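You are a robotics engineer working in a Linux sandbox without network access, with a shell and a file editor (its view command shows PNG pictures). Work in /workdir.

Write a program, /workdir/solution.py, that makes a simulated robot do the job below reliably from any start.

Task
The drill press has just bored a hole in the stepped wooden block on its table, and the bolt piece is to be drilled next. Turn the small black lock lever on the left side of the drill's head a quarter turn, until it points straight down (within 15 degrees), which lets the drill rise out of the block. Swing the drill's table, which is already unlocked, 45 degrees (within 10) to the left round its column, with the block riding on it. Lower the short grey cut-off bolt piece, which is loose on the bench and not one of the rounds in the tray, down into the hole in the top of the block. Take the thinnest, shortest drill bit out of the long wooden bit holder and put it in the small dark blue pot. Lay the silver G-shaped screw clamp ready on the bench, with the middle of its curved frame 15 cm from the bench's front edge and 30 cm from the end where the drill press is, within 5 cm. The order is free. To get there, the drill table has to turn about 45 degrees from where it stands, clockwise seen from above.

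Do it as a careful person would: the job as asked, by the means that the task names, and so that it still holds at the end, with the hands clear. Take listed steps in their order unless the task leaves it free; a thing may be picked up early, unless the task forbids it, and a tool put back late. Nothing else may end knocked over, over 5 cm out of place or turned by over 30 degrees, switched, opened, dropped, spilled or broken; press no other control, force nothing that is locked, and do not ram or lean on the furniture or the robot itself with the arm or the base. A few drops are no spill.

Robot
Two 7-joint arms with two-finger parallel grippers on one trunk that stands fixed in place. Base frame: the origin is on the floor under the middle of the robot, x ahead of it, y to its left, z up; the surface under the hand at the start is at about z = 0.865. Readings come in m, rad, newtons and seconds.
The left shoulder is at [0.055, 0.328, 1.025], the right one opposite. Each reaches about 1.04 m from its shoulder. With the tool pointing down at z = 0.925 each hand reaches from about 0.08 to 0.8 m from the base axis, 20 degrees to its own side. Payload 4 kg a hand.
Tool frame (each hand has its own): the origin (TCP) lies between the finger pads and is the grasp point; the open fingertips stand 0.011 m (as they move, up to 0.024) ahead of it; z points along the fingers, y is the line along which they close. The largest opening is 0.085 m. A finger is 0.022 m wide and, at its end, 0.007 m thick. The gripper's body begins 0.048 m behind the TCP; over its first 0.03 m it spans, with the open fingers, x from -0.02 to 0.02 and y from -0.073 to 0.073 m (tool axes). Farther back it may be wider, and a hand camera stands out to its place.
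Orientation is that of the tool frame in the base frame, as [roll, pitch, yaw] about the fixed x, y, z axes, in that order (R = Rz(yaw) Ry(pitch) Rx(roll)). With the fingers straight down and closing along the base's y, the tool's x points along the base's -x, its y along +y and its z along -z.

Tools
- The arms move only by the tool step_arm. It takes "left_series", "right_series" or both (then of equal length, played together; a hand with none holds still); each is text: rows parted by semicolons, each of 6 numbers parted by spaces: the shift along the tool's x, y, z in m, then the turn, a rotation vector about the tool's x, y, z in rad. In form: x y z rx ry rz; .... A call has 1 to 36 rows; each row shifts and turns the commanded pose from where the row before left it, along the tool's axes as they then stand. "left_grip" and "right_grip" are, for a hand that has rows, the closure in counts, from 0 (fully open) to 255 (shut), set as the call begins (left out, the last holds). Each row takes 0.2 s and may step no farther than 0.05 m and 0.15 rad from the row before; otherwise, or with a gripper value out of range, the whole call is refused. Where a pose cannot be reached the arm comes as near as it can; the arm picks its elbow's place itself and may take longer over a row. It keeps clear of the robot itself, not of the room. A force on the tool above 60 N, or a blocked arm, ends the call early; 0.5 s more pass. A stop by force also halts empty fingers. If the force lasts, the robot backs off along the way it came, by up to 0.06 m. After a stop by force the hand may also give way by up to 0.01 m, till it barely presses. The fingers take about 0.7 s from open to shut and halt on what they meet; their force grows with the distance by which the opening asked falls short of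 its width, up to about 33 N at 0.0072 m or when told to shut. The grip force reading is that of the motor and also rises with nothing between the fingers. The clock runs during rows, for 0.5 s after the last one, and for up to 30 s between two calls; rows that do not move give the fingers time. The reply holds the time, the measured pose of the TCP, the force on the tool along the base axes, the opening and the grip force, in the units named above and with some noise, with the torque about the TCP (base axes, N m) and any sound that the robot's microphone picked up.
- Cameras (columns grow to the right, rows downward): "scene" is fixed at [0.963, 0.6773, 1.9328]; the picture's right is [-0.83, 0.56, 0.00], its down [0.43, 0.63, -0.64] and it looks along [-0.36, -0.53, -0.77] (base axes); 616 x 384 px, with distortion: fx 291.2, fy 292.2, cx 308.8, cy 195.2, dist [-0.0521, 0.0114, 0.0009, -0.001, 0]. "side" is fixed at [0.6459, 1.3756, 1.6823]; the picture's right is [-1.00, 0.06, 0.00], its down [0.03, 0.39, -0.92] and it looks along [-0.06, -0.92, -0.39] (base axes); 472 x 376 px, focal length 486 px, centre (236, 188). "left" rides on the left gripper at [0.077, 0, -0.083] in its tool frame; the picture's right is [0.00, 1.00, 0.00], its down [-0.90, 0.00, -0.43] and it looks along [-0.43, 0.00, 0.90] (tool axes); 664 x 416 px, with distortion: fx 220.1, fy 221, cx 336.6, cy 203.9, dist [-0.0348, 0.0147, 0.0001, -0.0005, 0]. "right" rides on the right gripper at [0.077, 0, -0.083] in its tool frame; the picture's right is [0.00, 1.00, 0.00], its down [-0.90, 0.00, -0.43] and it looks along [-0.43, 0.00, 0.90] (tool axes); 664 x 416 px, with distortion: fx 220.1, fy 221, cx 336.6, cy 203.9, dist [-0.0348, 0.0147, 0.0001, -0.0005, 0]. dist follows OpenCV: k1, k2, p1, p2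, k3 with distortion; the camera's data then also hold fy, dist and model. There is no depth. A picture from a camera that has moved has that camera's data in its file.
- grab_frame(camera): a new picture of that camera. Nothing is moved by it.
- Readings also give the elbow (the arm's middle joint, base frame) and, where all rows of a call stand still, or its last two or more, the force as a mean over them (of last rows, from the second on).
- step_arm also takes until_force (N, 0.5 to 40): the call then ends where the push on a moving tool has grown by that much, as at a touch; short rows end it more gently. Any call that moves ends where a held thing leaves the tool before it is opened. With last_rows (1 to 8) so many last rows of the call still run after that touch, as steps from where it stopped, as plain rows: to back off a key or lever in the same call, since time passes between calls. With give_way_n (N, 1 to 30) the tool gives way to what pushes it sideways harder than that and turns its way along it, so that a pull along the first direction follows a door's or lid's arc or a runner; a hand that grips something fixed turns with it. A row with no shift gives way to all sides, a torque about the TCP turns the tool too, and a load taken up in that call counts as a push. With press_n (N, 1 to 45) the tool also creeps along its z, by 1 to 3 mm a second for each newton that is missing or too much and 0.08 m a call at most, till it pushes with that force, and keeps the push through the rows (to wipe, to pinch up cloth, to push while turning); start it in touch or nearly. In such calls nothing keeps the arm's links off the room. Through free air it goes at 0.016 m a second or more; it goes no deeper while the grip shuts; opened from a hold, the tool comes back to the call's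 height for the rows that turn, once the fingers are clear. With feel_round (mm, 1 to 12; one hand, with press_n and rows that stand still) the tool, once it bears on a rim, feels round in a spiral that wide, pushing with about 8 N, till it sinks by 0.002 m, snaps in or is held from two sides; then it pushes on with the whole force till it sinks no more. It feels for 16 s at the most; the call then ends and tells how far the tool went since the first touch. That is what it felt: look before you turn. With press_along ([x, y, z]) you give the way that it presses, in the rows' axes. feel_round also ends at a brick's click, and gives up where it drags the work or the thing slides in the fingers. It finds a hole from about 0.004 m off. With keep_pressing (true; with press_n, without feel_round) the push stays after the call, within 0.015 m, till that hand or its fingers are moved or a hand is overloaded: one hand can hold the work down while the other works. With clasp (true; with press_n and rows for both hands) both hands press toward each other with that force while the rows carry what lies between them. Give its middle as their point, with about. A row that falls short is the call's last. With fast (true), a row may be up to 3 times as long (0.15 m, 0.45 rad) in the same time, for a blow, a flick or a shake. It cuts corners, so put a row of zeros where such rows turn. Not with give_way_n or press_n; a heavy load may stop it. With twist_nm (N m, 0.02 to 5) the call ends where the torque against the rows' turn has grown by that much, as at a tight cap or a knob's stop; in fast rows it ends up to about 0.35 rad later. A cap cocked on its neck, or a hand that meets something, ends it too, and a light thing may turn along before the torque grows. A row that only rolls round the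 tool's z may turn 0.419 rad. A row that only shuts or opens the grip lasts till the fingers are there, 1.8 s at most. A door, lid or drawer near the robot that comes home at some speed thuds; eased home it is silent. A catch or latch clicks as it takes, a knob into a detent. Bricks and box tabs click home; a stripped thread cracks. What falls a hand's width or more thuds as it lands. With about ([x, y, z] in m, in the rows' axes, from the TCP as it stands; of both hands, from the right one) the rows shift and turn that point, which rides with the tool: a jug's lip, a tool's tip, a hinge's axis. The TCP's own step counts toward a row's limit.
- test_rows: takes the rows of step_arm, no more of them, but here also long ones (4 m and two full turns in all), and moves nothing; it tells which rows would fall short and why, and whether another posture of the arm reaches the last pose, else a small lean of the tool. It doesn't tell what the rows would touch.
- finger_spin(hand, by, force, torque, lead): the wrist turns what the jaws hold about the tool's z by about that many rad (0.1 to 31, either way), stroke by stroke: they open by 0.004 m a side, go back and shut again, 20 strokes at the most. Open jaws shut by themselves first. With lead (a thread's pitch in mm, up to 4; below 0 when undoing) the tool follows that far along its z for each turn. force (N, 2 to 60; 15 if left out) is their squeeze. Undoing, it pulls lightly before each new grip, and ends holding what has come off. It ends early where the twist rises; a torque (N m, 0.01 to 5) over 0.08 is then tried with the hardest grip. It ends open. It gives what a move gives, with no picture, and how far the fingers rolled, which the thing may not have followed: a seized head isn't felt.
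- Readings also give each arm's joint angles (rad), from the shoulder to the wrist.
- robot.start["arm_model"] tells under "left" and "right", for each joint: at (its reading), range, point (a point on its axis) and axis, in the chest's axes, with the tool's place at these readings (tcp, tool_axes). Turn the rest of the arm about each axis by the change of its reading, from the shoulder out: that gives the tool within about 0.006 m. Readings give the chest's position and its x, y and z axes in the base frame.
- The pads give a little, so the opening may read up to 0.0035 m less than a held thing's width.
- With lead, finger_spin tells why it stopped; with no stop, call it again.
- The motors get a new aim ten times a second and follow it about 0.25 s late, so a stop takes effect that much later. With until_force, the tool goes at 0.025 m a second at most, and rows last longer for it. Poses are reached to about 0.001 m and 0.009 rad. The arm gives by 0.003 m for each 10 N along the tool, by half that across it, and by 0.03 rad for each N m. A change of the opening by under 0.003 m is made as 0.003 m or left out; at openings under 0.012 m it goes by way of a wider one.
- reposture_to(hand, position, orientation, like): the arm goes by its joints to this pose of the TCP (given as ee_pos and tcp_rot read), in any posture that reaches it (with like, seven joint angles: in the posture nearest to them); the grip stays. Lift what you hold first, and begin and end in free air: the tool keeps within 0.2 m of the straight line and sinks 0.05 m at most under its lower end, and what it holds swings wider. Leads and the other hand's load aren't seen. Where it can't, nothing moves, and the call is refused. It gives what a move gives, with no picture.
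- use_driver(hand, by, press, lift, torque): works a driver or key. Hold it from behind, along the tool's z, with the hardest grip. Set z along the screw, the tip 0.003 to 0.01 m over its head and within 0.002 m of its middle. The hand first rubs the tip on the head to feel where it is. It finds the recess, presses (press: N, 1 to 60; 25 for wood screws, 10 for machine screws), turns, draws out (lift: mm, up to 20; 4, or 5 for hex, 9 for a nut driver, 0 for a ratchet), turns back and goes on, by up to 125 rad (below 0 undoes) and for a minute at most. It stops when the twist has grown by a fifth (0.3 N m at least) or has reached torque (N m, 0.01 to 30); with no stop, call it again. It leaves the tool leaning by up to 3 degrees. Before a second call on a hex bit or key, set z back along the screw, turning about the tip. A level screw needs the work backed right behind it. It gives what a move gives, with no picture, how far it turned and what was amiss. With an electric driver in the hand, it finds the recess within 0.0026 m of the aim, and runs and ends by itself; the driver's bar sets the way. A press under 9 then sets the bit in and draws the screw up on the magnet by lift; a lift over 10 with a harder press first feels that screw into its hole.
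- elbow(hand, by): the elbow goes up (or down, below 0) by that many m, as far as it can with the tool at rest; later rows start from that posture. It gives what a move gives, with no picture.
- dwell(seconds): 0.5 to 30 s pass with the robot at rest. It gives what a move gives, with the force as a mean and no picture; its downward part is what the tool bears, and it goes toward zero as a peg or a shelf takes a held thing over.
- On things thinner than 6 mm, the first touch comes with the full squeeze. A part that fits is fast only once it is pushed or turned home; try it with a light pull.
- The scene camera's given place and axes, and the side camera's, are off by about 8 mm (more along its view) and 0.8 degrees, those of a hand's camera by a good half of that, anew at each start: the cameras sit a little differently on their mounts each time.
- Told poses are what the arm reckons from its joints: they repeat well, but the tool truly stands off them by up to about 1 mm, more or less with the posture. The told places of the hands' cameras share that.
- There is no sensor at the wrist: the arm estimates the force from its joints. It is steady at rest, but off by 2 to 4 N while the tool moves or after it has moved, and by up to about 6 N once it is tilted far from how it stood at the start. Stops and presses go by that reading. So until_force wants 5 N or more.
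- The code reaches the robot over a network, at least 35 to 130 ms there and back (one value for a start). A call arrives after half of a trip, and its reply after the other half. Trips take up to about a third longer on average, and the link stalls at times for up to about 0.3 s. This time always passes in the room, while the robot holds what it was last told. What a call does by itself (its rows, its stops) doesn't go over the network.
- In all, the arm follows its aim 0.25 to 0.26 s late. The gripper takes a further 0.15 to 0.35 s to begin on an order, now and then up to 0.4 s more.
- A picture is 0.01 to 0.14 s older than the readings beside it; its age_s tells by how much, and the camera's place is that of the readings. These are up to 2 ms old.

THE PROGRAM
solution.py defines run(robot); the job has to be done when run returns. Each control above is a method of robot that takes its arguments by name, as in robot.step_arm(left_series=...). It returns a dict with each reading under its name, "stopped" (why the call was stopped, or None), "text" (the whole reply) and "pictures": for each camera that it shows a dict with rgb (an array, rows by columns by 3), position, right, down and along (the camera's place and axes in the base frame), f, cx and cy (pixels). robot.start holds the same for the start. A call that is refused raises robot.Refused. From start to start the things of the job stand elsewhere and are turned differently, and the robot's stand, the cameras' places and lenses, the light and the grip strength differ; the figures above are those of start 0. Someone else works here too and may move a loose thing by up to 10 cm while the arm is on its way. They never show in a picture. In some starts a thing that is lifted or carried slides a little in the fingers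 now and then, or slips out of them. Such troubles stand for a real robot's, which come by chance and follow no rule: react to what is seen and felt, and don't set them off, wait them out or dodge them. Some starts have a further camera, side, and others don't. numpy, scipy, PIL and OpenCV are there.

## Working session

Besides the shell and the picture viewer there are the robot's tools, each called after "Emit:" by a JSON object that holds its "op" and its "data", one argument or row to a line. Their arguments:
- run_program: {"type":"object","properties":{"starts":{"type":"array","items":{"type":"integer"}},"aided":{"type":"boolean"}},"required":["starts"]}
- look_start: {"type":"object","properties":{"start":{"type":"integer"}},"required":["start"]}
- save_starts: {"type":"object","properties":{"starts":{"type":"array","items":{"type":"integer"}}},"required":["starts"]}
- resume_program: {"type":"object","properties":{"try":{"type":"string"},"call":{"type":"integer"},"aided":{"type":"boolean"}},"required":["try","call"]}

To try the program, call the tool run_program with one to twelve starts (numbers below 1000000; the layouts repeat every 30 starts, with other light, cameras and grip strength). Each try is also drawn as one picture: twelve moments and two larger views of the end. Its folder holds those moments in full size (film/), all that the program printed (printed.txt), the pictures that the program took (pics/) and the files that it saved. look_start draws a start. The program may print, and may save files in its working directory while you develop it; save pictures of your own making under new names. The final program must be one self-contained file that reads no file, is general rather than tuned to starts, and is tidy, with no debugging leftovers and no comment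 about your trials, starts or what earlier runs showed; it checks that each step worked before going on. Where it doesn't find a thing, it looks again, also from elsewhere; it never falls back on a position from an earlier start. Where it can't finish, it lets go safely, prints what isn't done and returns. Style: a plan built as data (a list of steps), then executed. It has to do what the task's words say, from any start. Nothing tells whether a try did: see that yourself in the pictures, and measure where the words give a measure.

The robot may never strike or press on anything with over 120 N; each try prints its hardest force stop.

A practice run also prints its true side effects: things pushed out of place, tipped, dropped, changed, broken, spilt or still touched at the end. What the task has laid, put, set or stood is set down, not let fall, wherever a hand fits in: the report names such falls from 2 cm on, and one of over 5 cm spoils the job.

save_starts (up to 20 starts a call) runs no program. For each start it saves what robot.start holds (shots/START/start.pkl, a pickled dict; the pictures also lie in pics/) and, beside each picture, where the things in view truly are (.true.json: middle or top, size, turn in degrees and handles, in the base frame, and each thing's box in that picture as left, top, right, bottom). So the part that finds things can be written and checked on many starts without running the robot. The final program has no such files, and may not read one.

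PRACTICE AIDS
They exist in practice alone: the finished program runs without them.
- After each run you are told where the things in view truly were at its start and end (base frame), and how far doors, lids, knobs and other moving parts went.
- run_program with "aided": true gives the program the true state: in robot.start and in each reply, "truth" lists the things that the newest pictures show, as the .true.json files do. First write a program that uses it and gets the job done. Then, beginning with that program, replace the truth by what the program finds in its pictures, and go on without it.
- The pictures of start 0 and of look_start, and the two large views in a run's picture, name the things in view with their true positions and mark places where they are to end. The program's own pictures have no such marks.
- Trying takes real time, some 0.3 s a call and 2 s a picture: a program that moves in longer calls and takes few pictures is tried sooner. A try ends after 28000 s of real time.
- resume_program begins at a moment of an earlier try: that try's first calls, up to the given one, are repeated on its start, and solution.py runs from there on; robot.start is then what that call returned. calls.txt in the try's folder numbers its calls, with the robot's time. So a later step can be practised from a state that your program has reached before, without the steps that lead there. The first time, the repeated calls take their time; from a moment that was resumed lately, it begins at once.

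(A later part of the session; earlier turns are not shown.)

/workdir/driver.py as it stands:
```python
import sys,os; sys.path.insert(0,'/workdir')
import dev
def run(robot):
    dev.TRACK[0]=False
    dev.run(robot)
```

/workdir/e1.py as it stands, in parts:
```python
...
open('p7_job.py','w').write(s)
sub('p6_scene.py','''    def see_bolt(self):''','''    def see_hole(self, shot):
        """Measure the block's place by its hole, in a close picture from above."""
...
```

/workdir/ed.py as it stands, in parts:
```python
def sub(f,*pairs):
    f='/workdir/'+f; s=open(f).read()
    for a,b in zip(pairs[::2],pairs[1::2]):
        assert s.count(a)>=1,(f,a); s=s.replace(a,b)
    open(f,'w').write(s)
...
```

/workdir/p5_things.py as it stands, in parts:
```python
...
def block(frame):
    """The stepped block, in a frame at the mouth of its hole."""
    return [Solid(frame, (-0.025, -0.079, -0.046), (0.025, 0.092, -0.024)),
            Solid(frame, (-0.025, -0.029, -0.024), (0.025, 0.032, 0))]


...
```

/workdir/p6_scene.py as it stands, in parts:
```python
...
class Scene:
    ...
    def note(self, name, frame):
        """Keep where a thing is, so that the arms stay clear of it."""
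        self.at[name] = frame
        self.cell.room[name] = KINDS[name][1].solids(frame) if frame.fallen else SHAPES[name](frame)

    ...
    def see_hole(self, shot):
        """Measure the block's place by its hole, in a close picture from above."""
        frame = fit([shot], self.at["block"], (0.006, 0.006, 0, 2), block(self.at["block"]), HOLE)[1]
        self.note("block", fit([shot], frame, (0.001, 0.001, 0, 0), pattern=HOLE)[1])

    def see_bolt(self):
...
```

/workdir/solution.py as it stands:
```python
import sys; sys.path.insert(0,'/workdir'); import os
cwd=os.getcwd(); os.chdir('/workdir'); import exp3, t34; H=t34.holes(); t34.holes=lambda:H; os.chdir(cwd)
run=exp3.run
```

```bash
cd /workdir && cat ed.py && python3 - <<'E'
from ed import sub
sub('p6_scene.py','''        frame = fit([shot], self.at["block"], (0.006, 0.006, 0, 2), block(self.at["block"]), HOLE)[1]
        self.note("block", fit([shot], frame, (0.001, 0.001, 0, 0), pattern=HOLE)[1])
''','''        self.note("block", fit([shot], self.at["block"], (0.006, 0.006, 0, 2), block(self.at["block"]), HOLE)[1])
''')
E
cat fake.py dv.py rep.py
```

```text
def sub(f,*pairs):
    f='/workdir/'+f; s=open(f).read()
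    for a,b in zip(pairs[::2],pairs[1::2]):
        assert s.count(a)>=1,(f,a); s=s.replace(a,b)
    open(f,'w').write(s)
def between(f,a,b,new):
    f='/workdir/'+f; s=open(f).read(); i=s.index(a); j=s.index(b,i+1) if b else len(s)
    open(f,'w').write(s[:i]+new+s[j:])
"""kinematic dry run of the plan"""
import sys,dev,dv,tr,os
from dev import *
class Fake:
    class Refused(Exception): pass
    def __init__(s,n):
        s.start=tr.start(n); s.r={k:v for k,v in s.start.items() if k not in('pictures','arm_model','truth')}; s.ch={h:Chain(s.start,h) for h in HANDS}
        s.width=0; s.rows=0; s.swings=0; s.job=None; s.gap=[]
        for h in HANDS: s.set(h,np.array(s.r[h+'_joint angles']))
    def set(s,h,q):
        p,_,R=s.ch[h].forward(q); s.r.update({h+'_joint angles':q,h+'_ee_pos':p[0,7],h+'_tcp_rot':Rotation.from_matrix(R[0]).as_euler('xyz')})
    def out(s): return dict(s.r,stopped=None)
    def dwell(s,seconds): return s.out()
    def reposture_to(s,hand,position,like,orientation): s.swings+=1; s.set(hand,np.array(like)); s.r['t']+=4; return s.out()
    def step_arm(s,**a):
        h='left' if 'left_series' in a else 'right'; ch=s.ch[h]; q=np.array(s.r[h+'_joint angles'])[None]; p,_,R=ch.forward(q); p,R=p[0,7],R[0]
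        for row in a[h+'_series'].split(';'):
            v=np.array(row.split(),float); assert norm(v[:3])<=0.05 and norm(v[3:])<=0.15
            p=p+R@v[:3]; R=R@turn(v[3:]); q,_=ch.solve(p[None],R[None],q,6); s.r['t']+=0.2
        s.set(h,q[0]); s.r['t']+=0.7
        if h+'_grip' in a: s.r[h+'_grip_width']=max(0.085*(1-a[h+'_grip']/255),s.width if a[h+'_grip']==255 else 0)
        return s.out()
def dry(n,moved=None):
    T=tr.truth(n); rob=Fake(n); sh=shift_of(n); B=Frame(np.array([0.2,-0.38,0.865])+sh)
    true={k:Frame(at_height(T[NAMES[k]]['centre'],0.865),T[NAMES[k]]['yaw']+90 if k=='clamp' else 0) for k in('bolt','pot','clamp')}
    for k,d in (moved or {}).items(): true[k]=Frame(B.to_base([d[0],d[1],0]),true[k].yaw+(d[2] if len(d)>2 else 0))
    true['holder']=B.moved((0.71,0.816,0),HY); true['drill']=B.moved((0.581,0.08,0))
    LOGF[0]='/tmp/fake%d.txt'%n; open(LOGF[0],'w').close()
    Arm.look=lambda self:None
    def find_bench(j):
        j.at['bench']=B; j.cell.room.update(bench_room(B),head=[Solid(B,(0.32,-0.1,0),(0.9,0.25,1))],holder=[Solid(B,(0.6,0.4,0),(0.9,1.0,0.15))])
    Scene.find_bench=find_bench
    dv.fit=lambda shots,frame,*a,**k:(1.0,frame)
    dv.evidence=lambda shots,l,p:np.ones(p.shape[:-1])
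    DRILL.candidates=lambda *a:[(1,true['drill'])]
    Scene.sightings=lambda j,name,*a:[(1,j.at[name] if name in j.at and name!='holder' else true[name])]
    Kind.recheck=lambda k,shot,f:f
    def sharp(shots,solids,screens=()):
        fr=sys._getframe(1); j=rob.job; f=solids[0].frame
        if fr.f_code.co_name=='see_bit': return 0 if j.at['bit'].fallen else 1
        if len(solids)==5: return -abs(f.yaw-5)
        if len(solids)==2: return -abs(f.lean-90-j.lever_angle)
        return -abs(f.yaw-j.at['table'].yaw)
    dv.sharpness=sharp; dv.is_over_pot=dv.shows_bit=dv.shows_bolt=lambda *a:True
    dv.collar_height=lambda *a:-0.057 if rob.job.lever_angle>80 else -0.09
    job=rob.job=Job(rob)
    def grip(self,o,g=GRIP):
        f=sys._getframe(1); rob.width={'turn_lever':0.0147,'pick':f.f_locals.get('hold') and f.f_locals['hold'].width}.get(f.f_code.co_name,0); return g(self,o)
    Arm.grip=grip
    def lg(arm,*gap,f=job.let_go):
        if arm.hold.name=='bit': job.zz='%.3f %s q4 %.2f'%(arm.foot[2]-0.872,azp(arm.axes),arm.q[3])
        f(arm,*gap)
    job.let_go=lg
    t=time.process_time(); undone=execute(dv.plan(job),job.recover)
    L=open(LOGF[0]).read().split('\n')
    print(n,moved or '','undone',undone,'t %.0f cpu %.0f calls %d swings %d'%(rob.r['t'],time.process_time()-t,CN[0],rob.swings),[l.split('best_hold ')[1].split(' cpu')[0].replace("'",'').replace(' ','') for l in L if 'best_hold' in l],'foot',getattr(job,'zz',None),flush=True); CN[0]=0
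GRIP=Arm.grip; HY=0
if __name__=='__main__':
    import glob
    HY=float(os.environ.get('HY',0))
    for n in map(int,sys.argv[1:]): dry(n)
import json,pickle,sys,time,os,glob
import numpy as np
for f in sorted(glob.glob('/workdir/p[0-9]_*.py')): exec(compile(open(f).read(),f,'exec'))
np.set_printoptions(precision=4,suppress=True,linewidth=200)
from mont import mont
def load(run,cal='saved'):
    mounts={h:Mount() for h in HANDS}; out=[]
    with open(glob.glob(f'/workdir/runs/{run}*/shots.pkl')[0],'rb') as f:
        while True:
            try: r=pickle.load(f)
            except EOFError: break
            h,p,pl,ax,op=r[:5]
            s=Shot(p,mounts[h],(pl,ax),op,r[5] if len(r)>5 else ()); s.hand=h; out.append(s)
            if len(r)>5: s.truth,s.tag,s.err=r[6:9]
            if cal=='fit': mounts[h].add(s)
            else:
                if mounts[h].wood is None: mounts[h].wood=wood_tint(s)
                if len(r)>5: mounts[h].error=s.err
    return out
def bgr(s,k=1):
    im=np.clip(s.rgb if hasattr(s,'rgb') else s,0,255).astype(np.uint8)
    im=np.ascontiguousarray(im[...,::-1]) if im.ndim==3 else cv2.cvtColor(im,cv2.COLOR_GRAY2BGR)
    return cv2.resize(im,None,fx=k,fy=k,interpolation=cv2.INTER_CUBIC) if k!=1 else im
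def poly(im,s,pts,k=1,col=(0,255,0),closed=False):
    pts=np.array(pts,float)
    if closed: pts=np.vstack([pts,pts[:1]])
    P=np.concatenate([np.linspace(a,b,8) for a,b in zip(pts,pts[1:])]); u=s.project(P)
    if np.abs(u).max()<1100: cv2.polylines(im,[np.round(((u+.5)*k-.5)*16).astype(np.int32)],False,col,1,cv2.LINE_AA,4)
def wire(im,s,so,k=1,col=(0,255,0)):
    l,h,r=np.array(so.low),np.array(so.high),so.rounding; ring=[]
    for (cx,cy),a0 in zip([(h[0]-r,h[1]-r),(l[0]+r,h[1]-r),(l[0]+r,l[1]+r),(h[0]-r,l[1]+r)],(0,90,180,270)):
        ring+=[np.array([cx,cy,0])+r*heading(a0+a) for a in((0,30,60,90) if r else (0,))]
    ring=np.array(ring)
    for z in(l[2],h[2]): poly(im,s,so.frame.to_base(ring+[0,0,z]),k,col,True)
    for p in ring[::max(1,len(ring)//4)]: poly(im,s,so.frame.to_base([p+[0,0,l[2]],p+[0,0,h[2]]]),k,col)
def mark(im,s,p,k=1,col=(0,0,255),r=4):
    for u in np.atleast_2d(s.project(p)):
        if np.abs(u).max()<2000: cv2.circle(im,tuple(np.round(((u+.5)*k-.5)*16).astype(int).tolist()),int(r*16),col,1,cv2.LINE_AA,4)
def tri(obs):
    A=np.zeros((3,3));b=np.zeros(3)
    for s,u in obs:
        r=s.rays(u); M=np.eye(3)-np.outer(r,r); A+=M; b+=M@s.place
    p=np.linalg.solve(A,b); return p,[float(norm(s.project(p)-u).round(1)) for s,u in obs]
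def loadpics(run,hand,mount=None,opening=0.085):
    mount=mount or Mount(); out=[]
    for f in sorted(glob.glob(f'/workdir/runs/{run}*/pics/*_{hand}.png')):
        p=json.load(open(f[:-3]+'json')); p['rgb']=cv2.imread(f)[...,::-1]; s=Shot(p,mount,None,opening); s.name=os.path.basename(f)[:3]; s.hand=hand
        t=np.radians(25.5); M=np.array([[0,1,0],[-np.cos(t),0,-np.sin(t)],[-np.sin(t),0,np.cos(t)]]); R=s.told_axes@M
        s.tool=(s.told_place-R@CAMERA_PLACE,R); out.append(s)
    return out

def post(foot,r,h): return rod(Frame(np.array(foot,float)),r,0,h)
def dots(im,s,pts,k=1,col=(0,255,0)):
    for u in s.project(pts):
        if np.abs(u).max()<2000: cv2.circle(im,tuple(np.round(((u+.5)*k-.5)*16).astype(int).tolist()),8,col,-1,cv2.LINE_AA,4)
def crop(im,s,p,k,w,h=None):
    h=h or w; u=(s.project(p)+.5)*k; return cv2.getRectSubPix(im,(int(w*k),int(h*k)),(float(u[0]),float(u[1])))
def escore(shots,solids,screens=()):
    t=0;n=0
    for s in shots:
        try: p,nm=visible_edges(s,solids,screens)
        except Exception: continue
        if not len(p): continue
        pr=s.sample(s.edges,p)[0]; x,y=nm.T; ac=(pr*np.c_[x*x,2*x*y,y*y]).sum(1); sl=np.sqrt(np.maximum(2*ac-pr[:,0]-pr[:,2],0)); t+=(sl/(sl+.08)).sum(); n+=len(p)
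    return t/max(n,1)
def dims(sets,x,make,steps=(0.002,0.001,0.0005),rng=3):
    x=np.array(x,float)
    f=lambda x: np.mean([escore(sh,*make(F,x)) for sh,F in sets])
    for st in steps:
        for i in range(len(x)):
            c=[x+np.eye(len(x))[i]*st*k for k in range(-rng,rng+1)]; v=[f(y) for y in c]; x=c[int(np.argmax(v))]
    return x,max(v)
def shift_of(n):
    import tr; return np.array(tr.truth(n%30)['workbench']['top'])-[0.65,0.54,0.865]
def draw(s,solids,k=2,screens=()):
    im=bgr(s,k); dots(im,s,visible_edges(s,solids,screens)[0],k); return im
import sys,glob,re
for d in sorted(glob.glob(f'/workdir/runs/{sys.argv[1]}*'),key=lambda d:int(d.split('start')[1])):
    try: L=open(d+'/log.txt').read().split('\n')
    except FileNotFoundError: continue
    print('==',d.split('/')[-1],L[-2].split(']')[0]+']')
    for l in L:
        if re.search('TROUBLE|CRASH|FAILED|REFUSED|left the tool|heard|shows_b.* False|is_over_pot False',l) or re.search('MOVED (pot|clamp|bolt)',l) and len(sys.argv)>2:
            print('   ',re.sub(r' cpu.*|; the commanded pose.*?(?=\{|$)','',l)[:170])
```

```bash
cd /workdir && cat p1*.py p2*.py
```

```text
# ---------------------------------------------------------------- arms

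FULL_OPENING = 0.085
CAMERA_PLACE = np.array([0.077, 0.0, -0.083])
CAMERA_TILT = 25.5
HAND_BALLS = np.array([  # x, y, z in tool axes, radius
    [0, 0, -0.080, 0.034], [0, 0, -0.112, 0.041], [0, 0, -0.150, 0.044], [0, 0, -0.195, 0.048],
    [0, 0, -0.250, 0.060], [0.086, 0.006, -0.098, 0.022], [0.086, -0.006, -0.098, 0.022],
    [0.062, 0.026, -0.152, 0.028], [0.062, -0.026, -0.152, 0.028],
    [-0.036, 0.010, -0.097, 0.021], [-0.036, -0.010, -0.097, 0.021],
    [-0.036, 0.010, -0.117, 0.021], [-0.036, -0.010, -0.117, 0.021]])
FINGER_BALLS, LINK_BALLS = 6, 10
DETOURS = ((0, 0, 0), (0.08, 0.02, 0), (0.18, 0.05, 0), (0, 0.12, 0), (0.08, 0.24, 0), (0, 0, 0.1))  # up, home, back


def fingertip_reach(opening):
    """How far the fingertips stand ahead of the TCP."""
    return 0.024 - 0.013 * (opening / FULL_OPENING) ** 2


def hand_balls(opening):
    """Balls that cover the hand, those of the fingers first."""
    half, tip = opening / 2, fingertip_reach(opening)
    finger = np.array([[0, half + 0.003, tip - 0.010, 0.011], [0, half + 0.005, tip - 0.028, 0.012],
                       [0, half + 0.016, tip - 0.050, 0.019], [0, 0.044 + 0.25 * half, -0.064, 0.022]])
    both = np.stack([finger, finger * [1, -1, 1, 1]], 1).reshape(-1, 4)
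    return np.vstack([both, HAND_BALLS])


class Chain:
    """Kinematics of one arm, for many postures at a time."""

    def __init__(self, start, hand):
        model = start["arm_model"][hand]
        origin, axes = np.array(start["chest position"]), np.array(start["chest axes"])
        self.at = np.array(model["at"])
        self.low, self.high = np.array(model["range"]).T
        self.points = origin + np.array(model["point"] + [model["tcp"]]) @ axes
        self.axes = unit(np.array(model["axis"]) @ axes)
        self.tool = Rotation.from_matrix((np.array(model["tool_axes"]) @ axes).T).as_matrix()
        self.cross = np.array([np.cross(axis, -np.eye(3)) for axis in self.axes])
        lengths = norm(np.diff(self.points, axis=0))
        self.arm_length, self.hand_length = lengths[1:5].sum(), lengths[5:].sum()

    def slack(self, place, axes):
        """How much farther the wrist could be from the shoulder than it is in this pose."""
        return self.arm_length - norm(place - self.hand_length * axes[..., 2] - self.points[1])

    def forward(self, q):
        """Points on the joints' axes and the TCP, the joints' axes, and the tool's axes."""
        change = np.atleast_2d(q) - self.at
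        rotation = np.tile(np.eye(3), (len(change), 1, 1))
        points, axes = [np.tile(self.points[0], (len(change), 1))], []
        for i, cross in enumerate(self.cross):
            angle = change[:, i, None, None]
            axes.append(rotation @ self.axes[i])
            rotation = rotation @ (np.eye(3) + np.sin(angle) * cross + (1 - np.cos(angle)) * (cross @ cross))
            points.append(points[-1] + rotation @ (self.points[i + 1] - self.points[i]))
        return np.stack(points, 1), np.stack(axes, 1), rotation @ self.tool

    def solve(self, place, axes, q, rounds):
        """Least-norm inverse kinematics from the postures q; also gives what is left to go."""
        for done in range(rounds + 1):
            points, joint_axes, tool = self.forward(q)
            swing = Rotation.from_matrix(axes @ np.swapaxes(tool, 1, 2)).as_rotvec()
            error = np.hstack([place - points[:, 7], 0.3 * swing])
            if done == rounds:
                return q, norm(error)
            rates = np.concatenate([np.cross(joint_axes, points[:, 7:] - points[:, :7]), 0.3 * joint_axes], 2)
            damping = (2e-5 + 0.1 * norm(error) ** 2)[:, None, None] * np.eye(6)
            step = rates @ np.linalg.solve(np.swapaxes(rates, 1, 2) @ rates + damping, error[..., None])
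            q = np.clip(q + step[..., 0], self.low + 0.04, self.high - 0.04)

    def follow(self, q, place, axes, steps):
        """Postures along straight tool paths from q to these poses, and whether they get there."""
        points, _, tool = self.forward(q)
        swing = turn_between(tool, axes)
        path, reached = [], np.ones(len(q), bool)
        for part in np.linspace(0, 1, steps + 1)[1:]:
            q, left = self.solve(points[:, 7] + part * (place - points[:, 7]), tool @ turn(part * swing), q, 4)
            reached &= (left < 0.001) & (np.delete(np.minimum(q - self.low, self.high - q), 3, 1).min(1) > 0.06)
            path.append(q)
        return np.stack(path, 1), reached

    def balls(self, q, opening):
        """Centres and radii of balls that cover the hand and the moving links."""
        points, axes, tool = self.forward(q)
        hand = hand_balls(opening)
        shoulder, elbow, wrist = points[:, 1], points[:, 3], points[:, 5]
        links = [(wrist + side * 0.025 * axes[:, 5], 0.058) for side in (-1, 1)]
        links += [(wrist + part * (elbow - wrist), 0.065) for part in (0.25, 0.5, 0.75)]
        links += [(elbow + side * 0.025 * axes[:, 3], 0.07) for side in (-1, 1)]
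        links += [(elbow + part * (shoulder - elbow), 0.07) for part in (0.2, 0.4, 0.6)]
        centres = points[:, 7:] + hand[:, :3] @ np.swapaxes(tool, 1, 2)
        return (np.concatenate([centres, np.stack([c for c, _ in links], 1)], 1),
                np.r_[hand[:, 3], [r for _, r in links]])


@dataclass
class Way:
    """One way to do a move: a first pose, further poses joined by straight lines, and a cost."""
    poses: list
    cost: float = 0.0
    note: object = None


@dataclass(eq=False)
class Hold:
    """How a thing sits in the fingers. Its foot and the balls that cover it are given in the tool's axes.

    The thing stands as it should when the hand has this pitch. Each of the grasps that give this
    hold is the foot's place and the hand's azimuth in the thing's own frame, the hand's tilt, and a cost.
    """
    name: str
    width: float
    foot: np.ndarray
    pitch: float
    balls: np.ndarray
    grasps: list
    cost: float = 0.0
    foot_is_free: bool = True

    def pose(self, point, azimuth, tilt=0.0):
        """The tool's pose that has the thing's foot at this point."""
        axes = aim(azimuth, self.pitch + tilt)
        return point - axes @ self.foot, axes


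@dataclass
class Limits:
    """The fingers' opening along a way, what they and their load may touch, what they hold, the least gap,
    the poses that the arm should be able to go on to, and whether the other arm is out of the way by then."""
    opening: float = None
    touch: tuple = ()
    hold: Hold = None
    margin: float = 0.004
    onward: tuple = ()
    alone: bool = False


class Arm:
    """One arm: plans postures that keep clear of the room's solids, and carries them out."""

    def __init__(self, cell, hand):
        self.cell, self.hand = cell, hand
        self.chain = Chain(cell.robot.start, hand)
        self.side = 1.0 if hand == "left" else -1.0
        self.shoulder = self.chain.points[1]
        self.hold = None
        self.random = np.random.default_rng(0)
        self.mount = Mount()

    def read(self, name):
        return np.array(self.cell.reading[f"{self.hand}_{name}"], float)

    q = property(lambda self: self.read("joint angles"))
    place = property(lambda self: self.read("ee_pos"))
    axes = property(lambda self: Rotation.from_euler("xyz", self.read("tcp_rot")).as_matrix())
    opening = property(lambda self: float(self.read("grip_width")))
    other = property(lambda self: self.cell.arms[HANDS[self.hand == "left"]])
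    foot = property(lambda self: self.place + self.axes @ self.hold.foot)
    has_slipped = property(lambda self: self.hold is not None and self.opening < self.hold.width / 2)

    def clearance(self, q, limits=Limits()):
        """Least gap between the arm in these postures and the room or the other arm."""
        shape, q = q.shape[:-1], q.reshape(-1, 7)
        hold = limits.hold or self.hold
        load = hold.balls if hold else np.zeros((0, 4))
        centres, radii = self.chain.balls(q, self.opening if limits.opening is None else limits.opening)
        points, _, tool = self.chain.forward(q)
        centres = np.concatenate([points[:, 7:] + load[:, :3] @ np.swapaxes(tool, 1, 2), centres], 1)
        radii = np.r_[load[:, 3], radii]
        parts = {name: slice(len(load) + FINGER_BALLS, None) for name in limits.touch}
        parts.update({"tools": slice(-LINK_BALLS, None), self.hand: slice(2 - LINK_BALLS)})
        gap = np.full(len(q), 0.1)
        for name, solids in self.cell.room.items():
            part = parts.get(name, slice(None))
            for solid in solids:
                gap = np.minimum(gap, (solid.distance(centres[:, part]) - radii[part]).min(1))
        for centre, radius in () if limits.alone else self.other.body():
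            gap = np.minimum(gap, (norm(centres - centre) - radii).min(1) - radius - 0.02)
        return gap.reshape(shape)

    def body(self):
        centres, radii = self.chain.balls(self.q, self.opening)
        return list(zip(centres[0], radii))

    def strain(self, path):
        """Cost of paths for nearing the joints' ends, a straight wrist or a twisted arm."""
        room = np.minimum(path - self.chain.low, self.chain.high - path)
        room[..., 3] = np.minimum(3 * (path[..., 3] - self.chain.low[3]), 2 * (self.chain.high[3] - path[..., 3]))
        cost = 4 * np.maximum(0.4 - room, 0).sum(-1) + np.maximum(0.25 - np.abs(path[..., 5]), 0)
        cost += 0.08 * (path[..., [0, 2, 4, 6]] ** 2).sum(-1)
        return cost.max(1) + 0.3 * np.abs(np.diff(path, axis=1, prepend=path[:, :1])).max((1, 2))

    def seeds(self, places):
        """Random elbow-up postures that face these places."""
        q = np.array([0, 0.5, 0, 1.6, 0, 0.4, 0]) + self.random.normal(size=(len(places), 7)) * [
            0.4, 0.3, 0.7, 0.2, 0.9, 0.8, 1.0]
        q[:, 0] += np.radians(bearing(places - self.shoulder)) * self.chain.axes[0, 2]
        return np.clip(q, self.chain.low + 0.1, self.chain.high - 0.1)

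    def trace(self, q, courses):
        """Postures along straight lines from each of q through its own list of poses, and whether they get there."""
        path, good = np.broadcast_to(q, (len(courses), 7))[:, None], np.ones(len(courses), bool)
        for poses in zip(*courses):
            places, axes = map(np.array, zip(*poses))
            points, _, tool = self.chain.forward(path[:, -1])
            swings = norm(turn_between(tool, axes))
            length = max(norm(places - points[:, 7]).max() / 0.025, swings.max() / 0.12)
            leg, reached = self.chain.follow(path[:, -1], places, axes, int(min(length, 22)) + 1)
            path, good = np.concatenate([path, leg], 1), good & reached & (swings < 2.7)
        return path, good

    def price(self, q, ways, limits):
        """What it costs to go each way from its own first posture; infinite where it can't be done."""
        path, good = self.trace(q, [way.poses[1:] for way in ways])
        gap = np.full(len(ways), -1.0)
        if good.any():
            gap[good] = self.clearance(path[good], limits).min(1)
        cost = self.strain(path) + 60 * np.maximum(0.025 - gap, 0) + [way.cost for way in ways]
        good = gap > limits.margin
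        if limits.onward and good.any():
            ahead, gets_there = self.trace(path[good, -1], [limits.onward] * good.sum())
            cost[good] += np.where(gets_there, 0.3 * self.strain(ahead), 4)
        return np.where(good, cost, np.inf)

    def rate(self, ways, limits):
        """For each way that this arm can go, in whatever posture, its cost, itself and its first posture."""
        tries = int(np.clip(400 // len(ways), 6, 40))
        places, axes = (np.repeat(part, tries, 0) for part in zip(*(way.poses[0] for way in ways)))
        q = self.seeds(places)
        q[::tries] = self.q
        q, left = self.chain.solve(places, axes, q, 25)
        which, q = np.flatnonzero(left < 0.001) // tries, q[left < 0.001]
        if not len(q):
            return []
        cost = self.price(q, [ways[k] for k in which], limits) + 0.25 * np.abs(q - self.q).max(1)
        best = {}
        for i in np.argsort(cost)[:np.isfinite(cost).sum()]:
            best.setdefault(which[i], (float(cost[i]), ways[which[i]], q[i]))
        return list(best.values())

    def rank(self, ways, limits):
        """The few best ways, rated."""
        ways = [way for way in ways if all(self.chain.slack(*pose) > 0 for pose in way.poses)]
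        ways, best = sorted(ways, key=lambda way: way.cost), []
        for first in range(0, len(ways), 50):
            if best and best[0][0] < ways[first].cost + 0.6:
                break
            best = sorted(best + self.rate(ways[first:first + 50], limits), key=lambda rated: rated[0])[:6]
        return best

    def detours(self, pose):
        """The pose itself, then poses above it, nearer to the shoulder and back along the fingers."""
        place, axes = pose
        home = unit(at_height(self.shoulder - place, 0))
        return [(place + up * UP + back * home - out * axes[:, 2], axes) for up, back, out in DETOURS]

    def keeps_clear(self, path, margin):
        """Whether paths keep this gap, or near their ends as much of it as they can; also gives their gaps."""
        gap = self.clearance(path)
        tcp = self.chain.forward(path.reshape(-1, 7))[0][:, 7].reshape(len(path), -1, 3)
        ramps = [gap[:, [end]] + 0.2 * norm(tcp - tcp[:, [end]]) - 0.003 for end in (0, -1)]
        return (gap >= np.minimum(margin, np.minimum(*ramps))).all(1), gap

    def trip(self, ways, limits, detours):
        """The cheapest clear course of straight lines from here into one of the ways: its cost, poses and way."""
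        trips = [([leave, enter, way.poses[0]], way) for way in ways for leave, enter in
                 product(self.detours((self.place, self.axes))[:detours], self.detours(way.poses[0])[:detours])]
        lead, good = self.trace(self.q, [course for course, _ in trips])
        trips, lead = [trip for trip, reached in zip(trips, good) if reached], lead[good]
        if not trips:
            return np.inf, None, None
        clear, gap = self.keeps_clear(lead, 0.012)
        length = [norm(np.diff([self.place] + [place for place, _ in course], axis=0)).sum() for course, _ in trips]
        cost = self.price(lead[:, -1], [way for _, way in trips], limits) + 0.3 * self.strain(lead)
        cost += np.array(length) + 40 * np.maximum(np.minimum(gap[:, [0, -1]].min(1), 0.04) - gap.min(1), 0)
        cost[~clear] = np.inf
        return cost.min(), *trips[cost.argmin()]

    def swing_is_clear(self, first, second):
        """Whether the joints can run straight from one posture to another."""
        parts = np.linspace(0, 1, int(np.abs(second - first).max() / 0.05) + 3)[:, None]
        path = first + parts * (second - first)
        tcp = self.chain.forward(path)[0][:, 7]
        return (norm(tcp - tcp[0] - parts * (tcp[-1] - tcp[0])).max() < 0.16
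                and tcp[:, 2].min() > min(tcp[0, 2], tcp[-1, 2]) - 0.035 and self.keeps_clear(path[None], 0.07)[0][0])

    def route(self, goal):
        """Postures that lead from here to the goal by clear swings of the joints, or none."""
        here = self.q
        if self.swing_is_clear(here, goal):
            return [goal]
        parts = self.random.uniform(size=(1200, 1))
        spread = self.random.normal(size=(1200, 7)) * self.random.uniform(0.1, 0.7, (1200, 1))
        stops = np.clip(here + parts * (goal - here) + spread, self.chain.low + 0.2, self.chain.high - 0.2)
        nodes = np.vstack([here, goal, stops[self.clearance(stops) > 0.085][:100]])
        lengths = norm(nodes[:, None] - nodes) + 0.8
        checked = set()
        for _ in range(400):
            before = dijkstra(lengths, indices=1, return_predecessors=True)[1]
            if before[0] < 0:
                break
            chain = [0]
            while chain[-1] != 1:
                chain.append(before[chain[-1]])
            for a, b in zip(chain, chain[1:]):
                if (a, b) not in checked and not self.swing_is_clear(nodes[a], nodes[b]):
                    lengths[a, b] = lengths[b, a] = 0
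                    break
                checked.add((a, b))
            else:
                return list(nodes[chain[1:]])
        return []

    def swing(self, posture):
        """Go to a posture by the joints; False if the robot refuses."""
        points, _, tool = self.chain.forward(posture)
        try:
            reply = self.cell.call("reposture_to", hand=self.hand, position=points[0, 7].tolist(), like=posture.tolist(),
                                   orientation=Rotation.from_matrix(tool[0]).as_euler("xyz").tolist())
        except self.cell.robot.Refused:
            return False
        if reply["stopped"]:
            raise Trouble(f"the {self.hand} arm was stopped: {reply['stopped']}")
        return True

    def reposture(self, ways, limits):
        """Draw back into free air, and there swing the joints to a posture that suits one of the ways."""
        exits = self.detours((self.place, self.axes))
        path, good = self.trace(self.q, [[pose] for pose in exits])
        clear, gap = self.keeps_clear(path, 0.012)
        self.glide(exits[np.where(good & clear, gap[:, -1], -1).argmax()], contact=True)
        entries = [Way([pose, *way.poses], way.cost) for way in ways for pose in self.detours(way.poses[0])[1:]]
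        postures = [(cost - 30 * self.clearance(q[None])[0], q) for cost, _, q in self.rank(entries, limits)]
        for _, posture in sorted(postures, key=lambda pair: pair[0])[:3]:
            stops = self.route(posture)
            if stops and all(self.swing(stop) for stop in stops):
                return

    def reach(self, ways, limits):
        """Go to the first pose of the best of these ways that can be got to, and give that way."""
        for leeway in (6.0 if self.hold else 2.5, 6.0, 30.0, 30.0):
            ranked = self.rank(ways, limits)
            if not ranked:
                continue
            best = [way for _, way, _ in ranked]
            for detours, extra in ((1, 1.2), (len(DETOURS), leeway)):
                cost, course, way = self.trip(best, limits, detours)
                if cost < ranked[0][0] + extra:
                    with suppress(NoWay):
                        for pose in course:
                            if pose is course[-1] or norm(pose[0] - self.place) > 0.004:
                                self.glide(pose)
                        return way
                    break
            else:
                self.reposture(best, limits)
        raise NoWay(f"the {self.hand} arm finds no clear way")

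    def step(self, rows, opening=None, **options):
        options[f"{self.hand}_series"] = ";".join(" ".join(f"{v:.5f}" for v in row) for row in rows)
        if opening is not None:
            options[f"{self.hand}_grip"] = int(round(255 * np.clip(1 - opening / FULL_OPENING, 0, 1)))
        return self.cell.call("step_arm", **options)

    def glide(self, *poses, pace=0.035, contact=False, **options):
        """Move the tool in straight lines through the poses, by at most pace in a row; True if nothing stopped it.

        Unless contact is expected, falling short of the last pose is trouble.
        """
        place, axes, rows = self.place, self.axes, []
        for goal, goal_axes in poses:
            swing = turn_between(axes, goal_axes)
            count = int(max(norm(goal - place) / pace, norm(swing) / min(0.13, 5 * pace))) + 1
            rows += [np.r_[(goal - place) @ axes @ turn(swing * k / count), swing] / count for k in range(count)]
            place, axes = goal, goal_axes
        for first in range(0, len(rows), 36):
            stopped = self.step(rows[first:first + 36], **options)["stopped"]
            if stopped:
                break
        if self.hold and "left the tool" in (stopped or ""):
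            return self.glide(poses[-1], pace=pace, contact=contact, **options)
        if not contact and (norm(self.place - place) > 0.012 or norm(turn_between(self.axes, axes)) > 0.08):
            raise Trouble(f"the {self.hand} arm was stopped: {stopped}") if stopped else NoWay("a pose is out of reach")
        return not stopped

    def shift(self, by, **options):
        return self.glide((self.place + by, self.axes), contact=True, **options)

    def feel(self, pose, force, pace=0.004):
        """Move slowly to a pose, or till something is touched; gives how far the tool still is from it."""
        self.glide(pose, pace=pace, contact=True, until_force=force)
        return norm(self.place - pose[0])

    def grip(self, opening):
        """Set the fingers' opening, and give the opening that they come to."""
        if abs(self.opening - opening) > 0.002 or not opening:
            self.step([np.zeros(6)], opening)
        return self.opening

    def look(self):
        """A new picture from this hand's camera."""
        self.cell.call("dwell", seconds=0.5)
        picture = self.cell.call("grab_frame", camera=self.hand)["pictures"][self.hand]
        shot = Shot(picture, self.mount, (self.place, self.axes), self.opening, self.other.body())
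        self.mount.add(shot)
        return shot

    def observe(self, ways):
        self.reach(ways, VIEWING)
        if not self.hold:
            self.grip(FULL_OPENING)
        return self.look()


VIEWING = Limits(FULL_OPENING, margin=0.02)


def vantages(target, distance, azimuth, pitch, leeway=1.0):
    """Ways to get a hand's camera to see the target from about this distance, along about this direction."""
    ways = []
    for scale, aside, steeper in product((1, 0.85, 1.2, 1.45), (0, -15, 15, -35, 35, -60, 60), (0, -12, 12, 25)):
        sight = azimuth + leeway * aside, pitch + leeway * steeper
        axes = aim(sight[0], sight[1] - CAMERA_TILT + 6)
        camera = target - scale * distance * aim(*sight)[:, 2]
        ways.append(Way([(camera - axes @ CAMERA_PLACE, axes)], 4 * abs(scale - 1) + abs(aside) / 30 + abs(steeper) / 14))
    return ways


class Cell:
    """The robot, its newest readings, and the solids that its arms keep clear of."""

    def __init__(self, robot):
        self.robot = robot
        self.reading = robot.start
        self.arms = {hand: Arm(self, hand) for hand in HANDS}
        self.parked = set()
        self.room = {hand: [rod(Frame(at_height(arm.chain.points[0], 0)), 0.06, 0, arm.shoulder[2] + 0.06)]
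                     for hand, arm in self.arms.items()}
        trunk = Frame(np.zeros(3))
        self.room["mast"] = [rod(trunk.moved((-0.02, 0, 0)), 0.045, 0, 1.8),
                             Solid(trunk, (-0.13, -0.13, 1.56), (0.16, 0.13, 1.85))]

    def call(self, control, **arguments):
        reply = getattr(self.robot, control)(**arguments)
        if "t" in reply:
            self.reading = reply
        for arm in self.arms.values():
            if arm.has_slipped:
                raise Trouble(f"the {arm.hold.name} slipped out of the fingers")
        return reply

    def park(self, arm):
        """Get an arm out to its own side, clear of the bench and of the other arm's work."""
        if arm not in self.parked:
            arm.reach([Way([(arm.shoulder + out * heading(arm.side * swing) + 0.15 * UP, aim(arm.side * azimuth, pitch))])
                       for out, swing, azimuth, pitch in product((0.45, 0.55), (45, 55), (-10, 20, 50), (45, 70))],
                      Limits(margin=0.03))
            self.parked.add(arm)

    def use(self, arm):
        """Make room for an arm to work."""
        self.park(arm.other)
        self.parked.discard(arm)
        return arm

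    def cheapest(self, plans):
        """The arm and the key of the plan that suit each other best, or None.

        A plan lists pairs of ways and limits. While an arm holds something, the other one is not asked.
        """
        best, least = None, np.inf
        arms = [arm for arm in self.arms.values() if arm.hold] or sorted(self.arms.values(), key=lambda arm: arm in self.parked)
        for (key, plan), arm in product(plans.items(), arms):
            cost = 0.6 * (arm in self.parked)
            for ways, limits in plan:
                ranked = arm.rank(ways, replace(limits, alone=True)) if cost + min((way.cost for way in ways), default=np.inf) < least else []
                cost += ranked[0][0] if ranked else np.inf
            if cost < least:
                best, least = (arm, key), cost
        return best

    def choose(self, *plan):
        """Make room for the arm that suits a plan best, and give it."""
        best = self.cheapest({None: plan})
        if not best:
            raise NoWay("neither arm finds a clear way")
        return self.use(best[0])

    def observe(self, *views):
        """A picture from each view that can be got to, by one hand if it can do them all."""
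        best = self.cheapest({None: [(ways, VIEWING) for ways in views]})
        shots = []
        for ways in views:
            with suppress(NoWay):
                shots.append((self.use(best[0]) if best else self.choose((ways, VIEWING))).observe(ways))
        if not shots:
            raise NoWay("neither hand gets to a place to look from")
        return shots
```

```bash
cd /workdir && sed -i 's/^    Scene.find_bench=find_bench/    Scene.find_bench=find_bench/' fake.py && time python3 fake.py 0 5 7 2>&1 | tail -20
```

```text
0  undone [] t 300 cpu 37 calls 157 swings 4 ['boltNone', 'bolt(left,50)', 'bolt(left,50)', 'bolt(right,50)', 'bolt(left,50)', 'bit(left,42)', 'clamp(left,90)'] foot 0.007 az -41 p 42 q4 1.03
5  undone [] t 274 cpu 28 calls 139 swings 5 ['bolt(right,50)', 'bolt(right,50)', 'bit(left,42)', 'clamp(left,90)'] foot 0.007 az -27 p 42 q4 1.10
7  undone [] t 272 cpu 32 calls 141 swings 6 ['bolt(left,50)', 'bolt(right,50)', 'bit(left,42)', 'clamp(left,90)'] foot 0.012 az -19 p 34 q4 0.53
real	1m37.879s
user	1m36.013s
sys	0m1.288s
```

```bash
cd /workdir && cat p3*.py
```

```text
# ---------------------------------------------------------------- pictures

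class Mount:
    """How a hand camera truly sits (a shift and a turn in its own axes), and how it shows the bench's wood."""

    def __init__(self):
        self.error = np.zeros(6)
        self.wood = None
        self.shots, self.matches = [], []

    def add(self, shot):
        """Keep a shot, and correct the camera's place by the grain that it shares with earlier ones."""
        if self.wood is None:
            self.wood = wood_tint(shot)
        if len(self.matches) < 40:
            partners = sorted(self.shots, key=lambda old: norm(old.place - shot.place))
            for old in [old for old in partners if norm(old.place - shot.place) > 0.03][:4]:
                pixels = match_on_bench(old, shot)
                if len(pixels[0]) >= 8:
                    self.matches.append((old, shot, *pixels))
            if self.matches and self.matches[-1][1] is shot:
                self.calibrate()
        self.shots.append(shot)

    def calibrate(self):
        def misfit(values):
            self.error, z = values[:6], BENCH_HEIGHT + values[6]
            gaps = [(a.on_level(u, z) - b.on_level(v, z))[:, :2].ravel() for a, b, u, v in self.matches]
            return np.r_[np.arcsinh(np.concatenate(gaps) / 0.001), values / ([0.003] * 3 + [0.005] * 3 + [0.0002])]

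        self.error = least_squares(misfit, np.r_[self.error, 0], x_scale=0.001).x[:6]


def layer(compute, kept=12):
    """An image that is derived from a shot; it is kept only for the few shots that were used last."""
    return property(lru_cache(kept)(compute))


class Shot:
    """A hand camera's picture, with the camera's lens and place."""

    def __init__(self, picture, mount, tool, opening, blockers=()):
        self.pixels = np.array(picture["rgb"], np.uint8)
        self.mount, self.tool, self.opening, self.blockers = mount, tool, opening, blockers
        self.told_place = np.array(picture["position"], float)
        told = np.stack([picture["right"], picture["down"], picture["along"]], 1)
        self.told_axes = Rotation.from_matrix(told).as_matrix()
        self.focal = np.array([picture["f"], picture.get("fy", picture["f"])], float)
        self.centre = np.array([picture["cx"], picture["cy"]], float)
        self.lens = np.array(picture.get("dist", np.zeros(5)), float)

    rgb = property(lambda self: self.pixels.astype(np.float32))
    place = property(lambda self: self.told_place + self.told_axes @ self.mount.error[:3])
    axes = property(lambda self: self.told_axes @ turn(self.mount.error[3:]))

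    def distort(self, flat):
        k1, k2, p1, p2, k3 = self.lens
        x, y = flat[..., 0], flat[..., 1]
        r2 = x * x + y * y
        radial = 1 + r2 * (k1 + r2 * (k2 + r2 * k3))
        return np.stack([x * radial + 2 * p1 * x * y + p2 * (r2 + 2 * x * x),
                         y * radial + 2 * p2 * x * y + p1 * (r2 + 2 * y * y)], -1)

    def project(self, points):
        """Pixels (column, row) of points; far outside the picture for points behind the camera."""
        local = (np.asarray(points, float) - self.place) @ self.axes
        flat = np.where(local[..., 2:] > 0.005, local[..., :2] / np.maximum(local[..., 2:], 0.005), 3.0)
        return self.distort(np.clip(flat, -3, 3)) * self.focal + self.centre

    def rays(self, pixels):
        target = (np.asarray(pixels, float) - self.centre) / self.focal
        flat = target
        for _ in range(8):
            flat = np.clip(flat + target - self.distort(flat), -3, 3)
        return unit(np.concatenate([flat, np.ones_like(flat[..., :1])], -1)) @ self.axes.T

    def on_level(self, pixels, z):
        """Where the rays through these pixels meet the level z."""
        rays = self.rays(pixels)
        return self.place + rays * ((z - self.place[2]) / np.minimum(rays[..., 2:], -1e-3))

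    def from_tool(self, points):
        return self.tool[0] + np.asarray(points, float) @ self.tool[1].T

    @partial(layer, kept=40)
    def free(self):
        """1 where the hand's own parts and the other arm leave the view free, else 0."""
        half, tip = self.opening / 2, fingertip_reach(self.opening)
        parts = [corners((-0.0115, 0.0115), (half - 0.0005, half + 0.008), (tip + 0.001, tip - 0.04)),
                 corners((-0.01, 0.01), (half + 0.004, half + 0.015), (tip - 0.005, tip - 0.045)),
                 np.vstack([corners((-0.02, 0.02), (half, half + 0.03), (tip - 0.042,)),
                            corners((-0.02, 0.024), (0.004 + 0.3 * half, 0.078), (-0.066,))]),
                 corners((-0.03, 0.04), (0, 0.03), (-0.068, -0.075))]
        mask = np.ones(self.pixels.shape[:2], np.float32)
        for part, side in product(parts, (1, -1)):
            pixels = self.project(self.from_tool(part * [1, side, 1]))
            cv2.fillConvexPoly(mask, cv2.convexHull(np.round(pixels).astype(np.int32)), 0)
        for centre, radius in self.blockers:
            if (centre - self.place) @ self.axes[:, 2] > radius + 0.01:
                pixels = self.project(centre + radius * unit(corners(*[(-2, -1, 1, 2)] * 3)))
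                cv2.fillConvexPoly(mask, cv2.convexHull(np.round(pixels).astype(np.int32)), 0)
        return cv2.erode(mask, np.ones((3, 3)), borderValue=0)

    @layer
    def light(self):
        """Logarithm of the brightness."""
        return np.log(self.rgb.mean(2) + 8)

    @layer
    def tint(self):
        """Logarithms of red to green and of green to blue, less those of the bench's wood."""
        colour = np.log(cv2.GaussianBlur(self.rgb, (0, 0), 0.6) + 4)
        return colour[..., :2] - colour[..., 1:] - self.mount.wood

    @layer
    def grey(self):
        """0 for the colour of the bench's wood, near 1 for things without colour, more for blue."""
        return -self.tint.sum(2) / (0.75 * self.mount.wood.sum())

    steel = layer(lambda self: np.clip((self.grey - 0.2) / 0.5, 0, 1))
    blue = layer(lambda self: np.clip((self.grey - 1.25) / 0.3, 0, 1))
    red = layer(lambda self: np.clip((self.tint[..., 0] - 0.04) / 0.08, 0, 1) * (self.light > 3.3))

    @layer
    def wood(self):
        """How much a pixel looks like the bare bench, from 0 to 1."""
        off = np.hypot(self.tint[..., 0] / 0.16, np.minimum(self.tint[..., 1], 0) / 0.24)
        return np.exp(-off ** 4) * np.clip((self.light - 3.3) / 0.5, 0, 1)

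    @layer
    def bright_wood(self):
        """Like wood, but without the bench's shaded sides."""
        usual = np.median(self.light[self.wood > 0.9]) if self.wood.max() > 0.9 else 0.0
        return self.wood * np.clip((self.light - usual + 0.8) / 0.3, 0, 1).astype(np.float32)

    def darker(self, pixels, step):
        """How much darker a spot or line, narrower than so many pixels, is than its surroundings, from 0 to 1."""
        window = cv2.getStructuringElement(cv2.MORPH_ELLIPSE, (pixels, pixels))
        light = cv2.GaussianBlur(self.light, (0, 0), 0.4 + pixels / 45)
        return np.clip(cv2.morphologyEx(light, cv2.MORPH_BLACKHAT, window) / step, 0, 1)

    dark_spots = layer(lambda self: self.darker(27, 0.9))
    dark_lines = layer(lambda self: self.darker(9, 0.4))

    @partial(layer, kept=40)
    def odd(self):
        """How much a pixel stands out from its surroundings, in brightness or by lack of colour, from 0 to 1."""
        open_view = np.where(self.free[..., None] > 0, self.pixels, cv2.medianBlur(self.pixels, 151))
        change = np.log((self.rgb + 6) / (cv2.medianBlur(open_view, 41) + np.float32(6)))
        return np.clip(1.7 * np.abs(change.mean(2)) + 3 * np.maximum(change[..., 2] - change[..., 0], 0) - 0.4, 0, 1)

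    metal = layer(lambda self: self.steel * self.odd)

    @layer
    def edges(self):
        """Products xx, xy, yy of the slopes of brightness and tint."""
        layers = cv2.GaussianBlur(np.dstack([self.light, 0.8 * self.tint * np.clip(self.light - 3, 0, 1)[..., None]]),
                                  (0, 0), 0.7)
        x, y = (cv2.Scharr(layers, -1, *order, scale=1 / 32) for order in ((1, 0), (0, 1)))
        return np.dstack([(x * x).sum(2), (x * y).sum(2), (y * y).sum(2)])

    def sample(self, image, points):
        """The image's values where these points show, and whether they are in view."""
        pixels = self.project(points).astype(np.float32)
        shape, count = pixels.shape[:-1], pixels.size // 2
        pixels = np.resize(pixels, (count // 1024 + 1, 1024, 2))
        values, seen = (cv2.remap(source, pixels, None, cv2.INTER_LINEAR) for source in (image, self.free))
        return (values.reshape(-1, *image.shape[2:])[:count].reshape(shape + image.shape[2:]),
                (seen.ravel()[:count] > 0.99).reshape(shape))


def wood_tint(shot):
    """The most common tint among the bright, warm pixels of a picture of the bench."""
    colour = np.log(cv2.GaussianBlur(shot.rgb, (0, 0), 1.5) + 4)
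    tint = (colour[..., :2] - colour[..., 1:])[(shot.free > 0) & (colour[..., 0] > 4.2)]
    warm = tint[tint.sum(1) > 0.5]
    if len(warm) < 2000:
        raise Trouble("a hand's camera shows no wooden bench")
    return np.median(warm, 0).astype(np.float32)


def match_on_bench(first, second):
    """Pixel pairs at which two shots show the same spot of the bench's grain."""
    spacing, z = 0.0015, BENCH_HEIGHT
    middle = (first.place + second.place) / 2
    points = lattice(middle - (0.3, 0.5, 0), middle + (0.55, 0.5, 0), spacing, z)
    images, usable = [], np.ones(points.shape[:2], bool)
    for shot in (first, second):
        light, seen = shot.sample(shot.light, points)
        detail = cv2.GaussianBlur(light, (0, 0), 1.3) - cv2.GaussianBlur(light, (0, 0), 7)
        images.append(np.clip(128 + 900 * detail, 0, 255).astype(np.uint8))
        steep = (shot.place[2] - z) / norm(points - shot.place) > 0.5
        usable &= cv2.blur((seen & steep & (shot.sample(shot.wood, points)[0] > 0.3)).astype(np.float32), (45, 45)) > 0.96
    spots = cv2.goodFeaturesToTrack(images[0], 150, 0.01, 14, mask=usable.astype(np.uint8), blockSize=15)
    if spots is None:
        return np.zeros((0, 2)), np.zeros((0, 2))
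    moved = cv2.calcOpticalFlowPyrLK(*images, spots, None, winSize=(29, 29), maxLevel=2)[0]
    spots, moved = spots[:, 0], moved[:, 0]
    alike = np.array([cv2.matchTemplate(cv2.getRectSubPix(images[0], (29, 29), a), cv2.getRectSubPix(images[1], (29, 29), b),
                                        cv2.TM_CCOEFF_NORMED)[0, 0] for a, b in zip(spots, moved)]) > 0.7
    return tuple(shot.project(points[0, 0] + spacing * np.c_[at[alike, ::-1], np.zeros(alike.sum())])
                 for shot, at in ((first, spots), (second, moved)))
```

```bash
cd /workdir && cp driver.py solution.py
```

```text
(no output)
```

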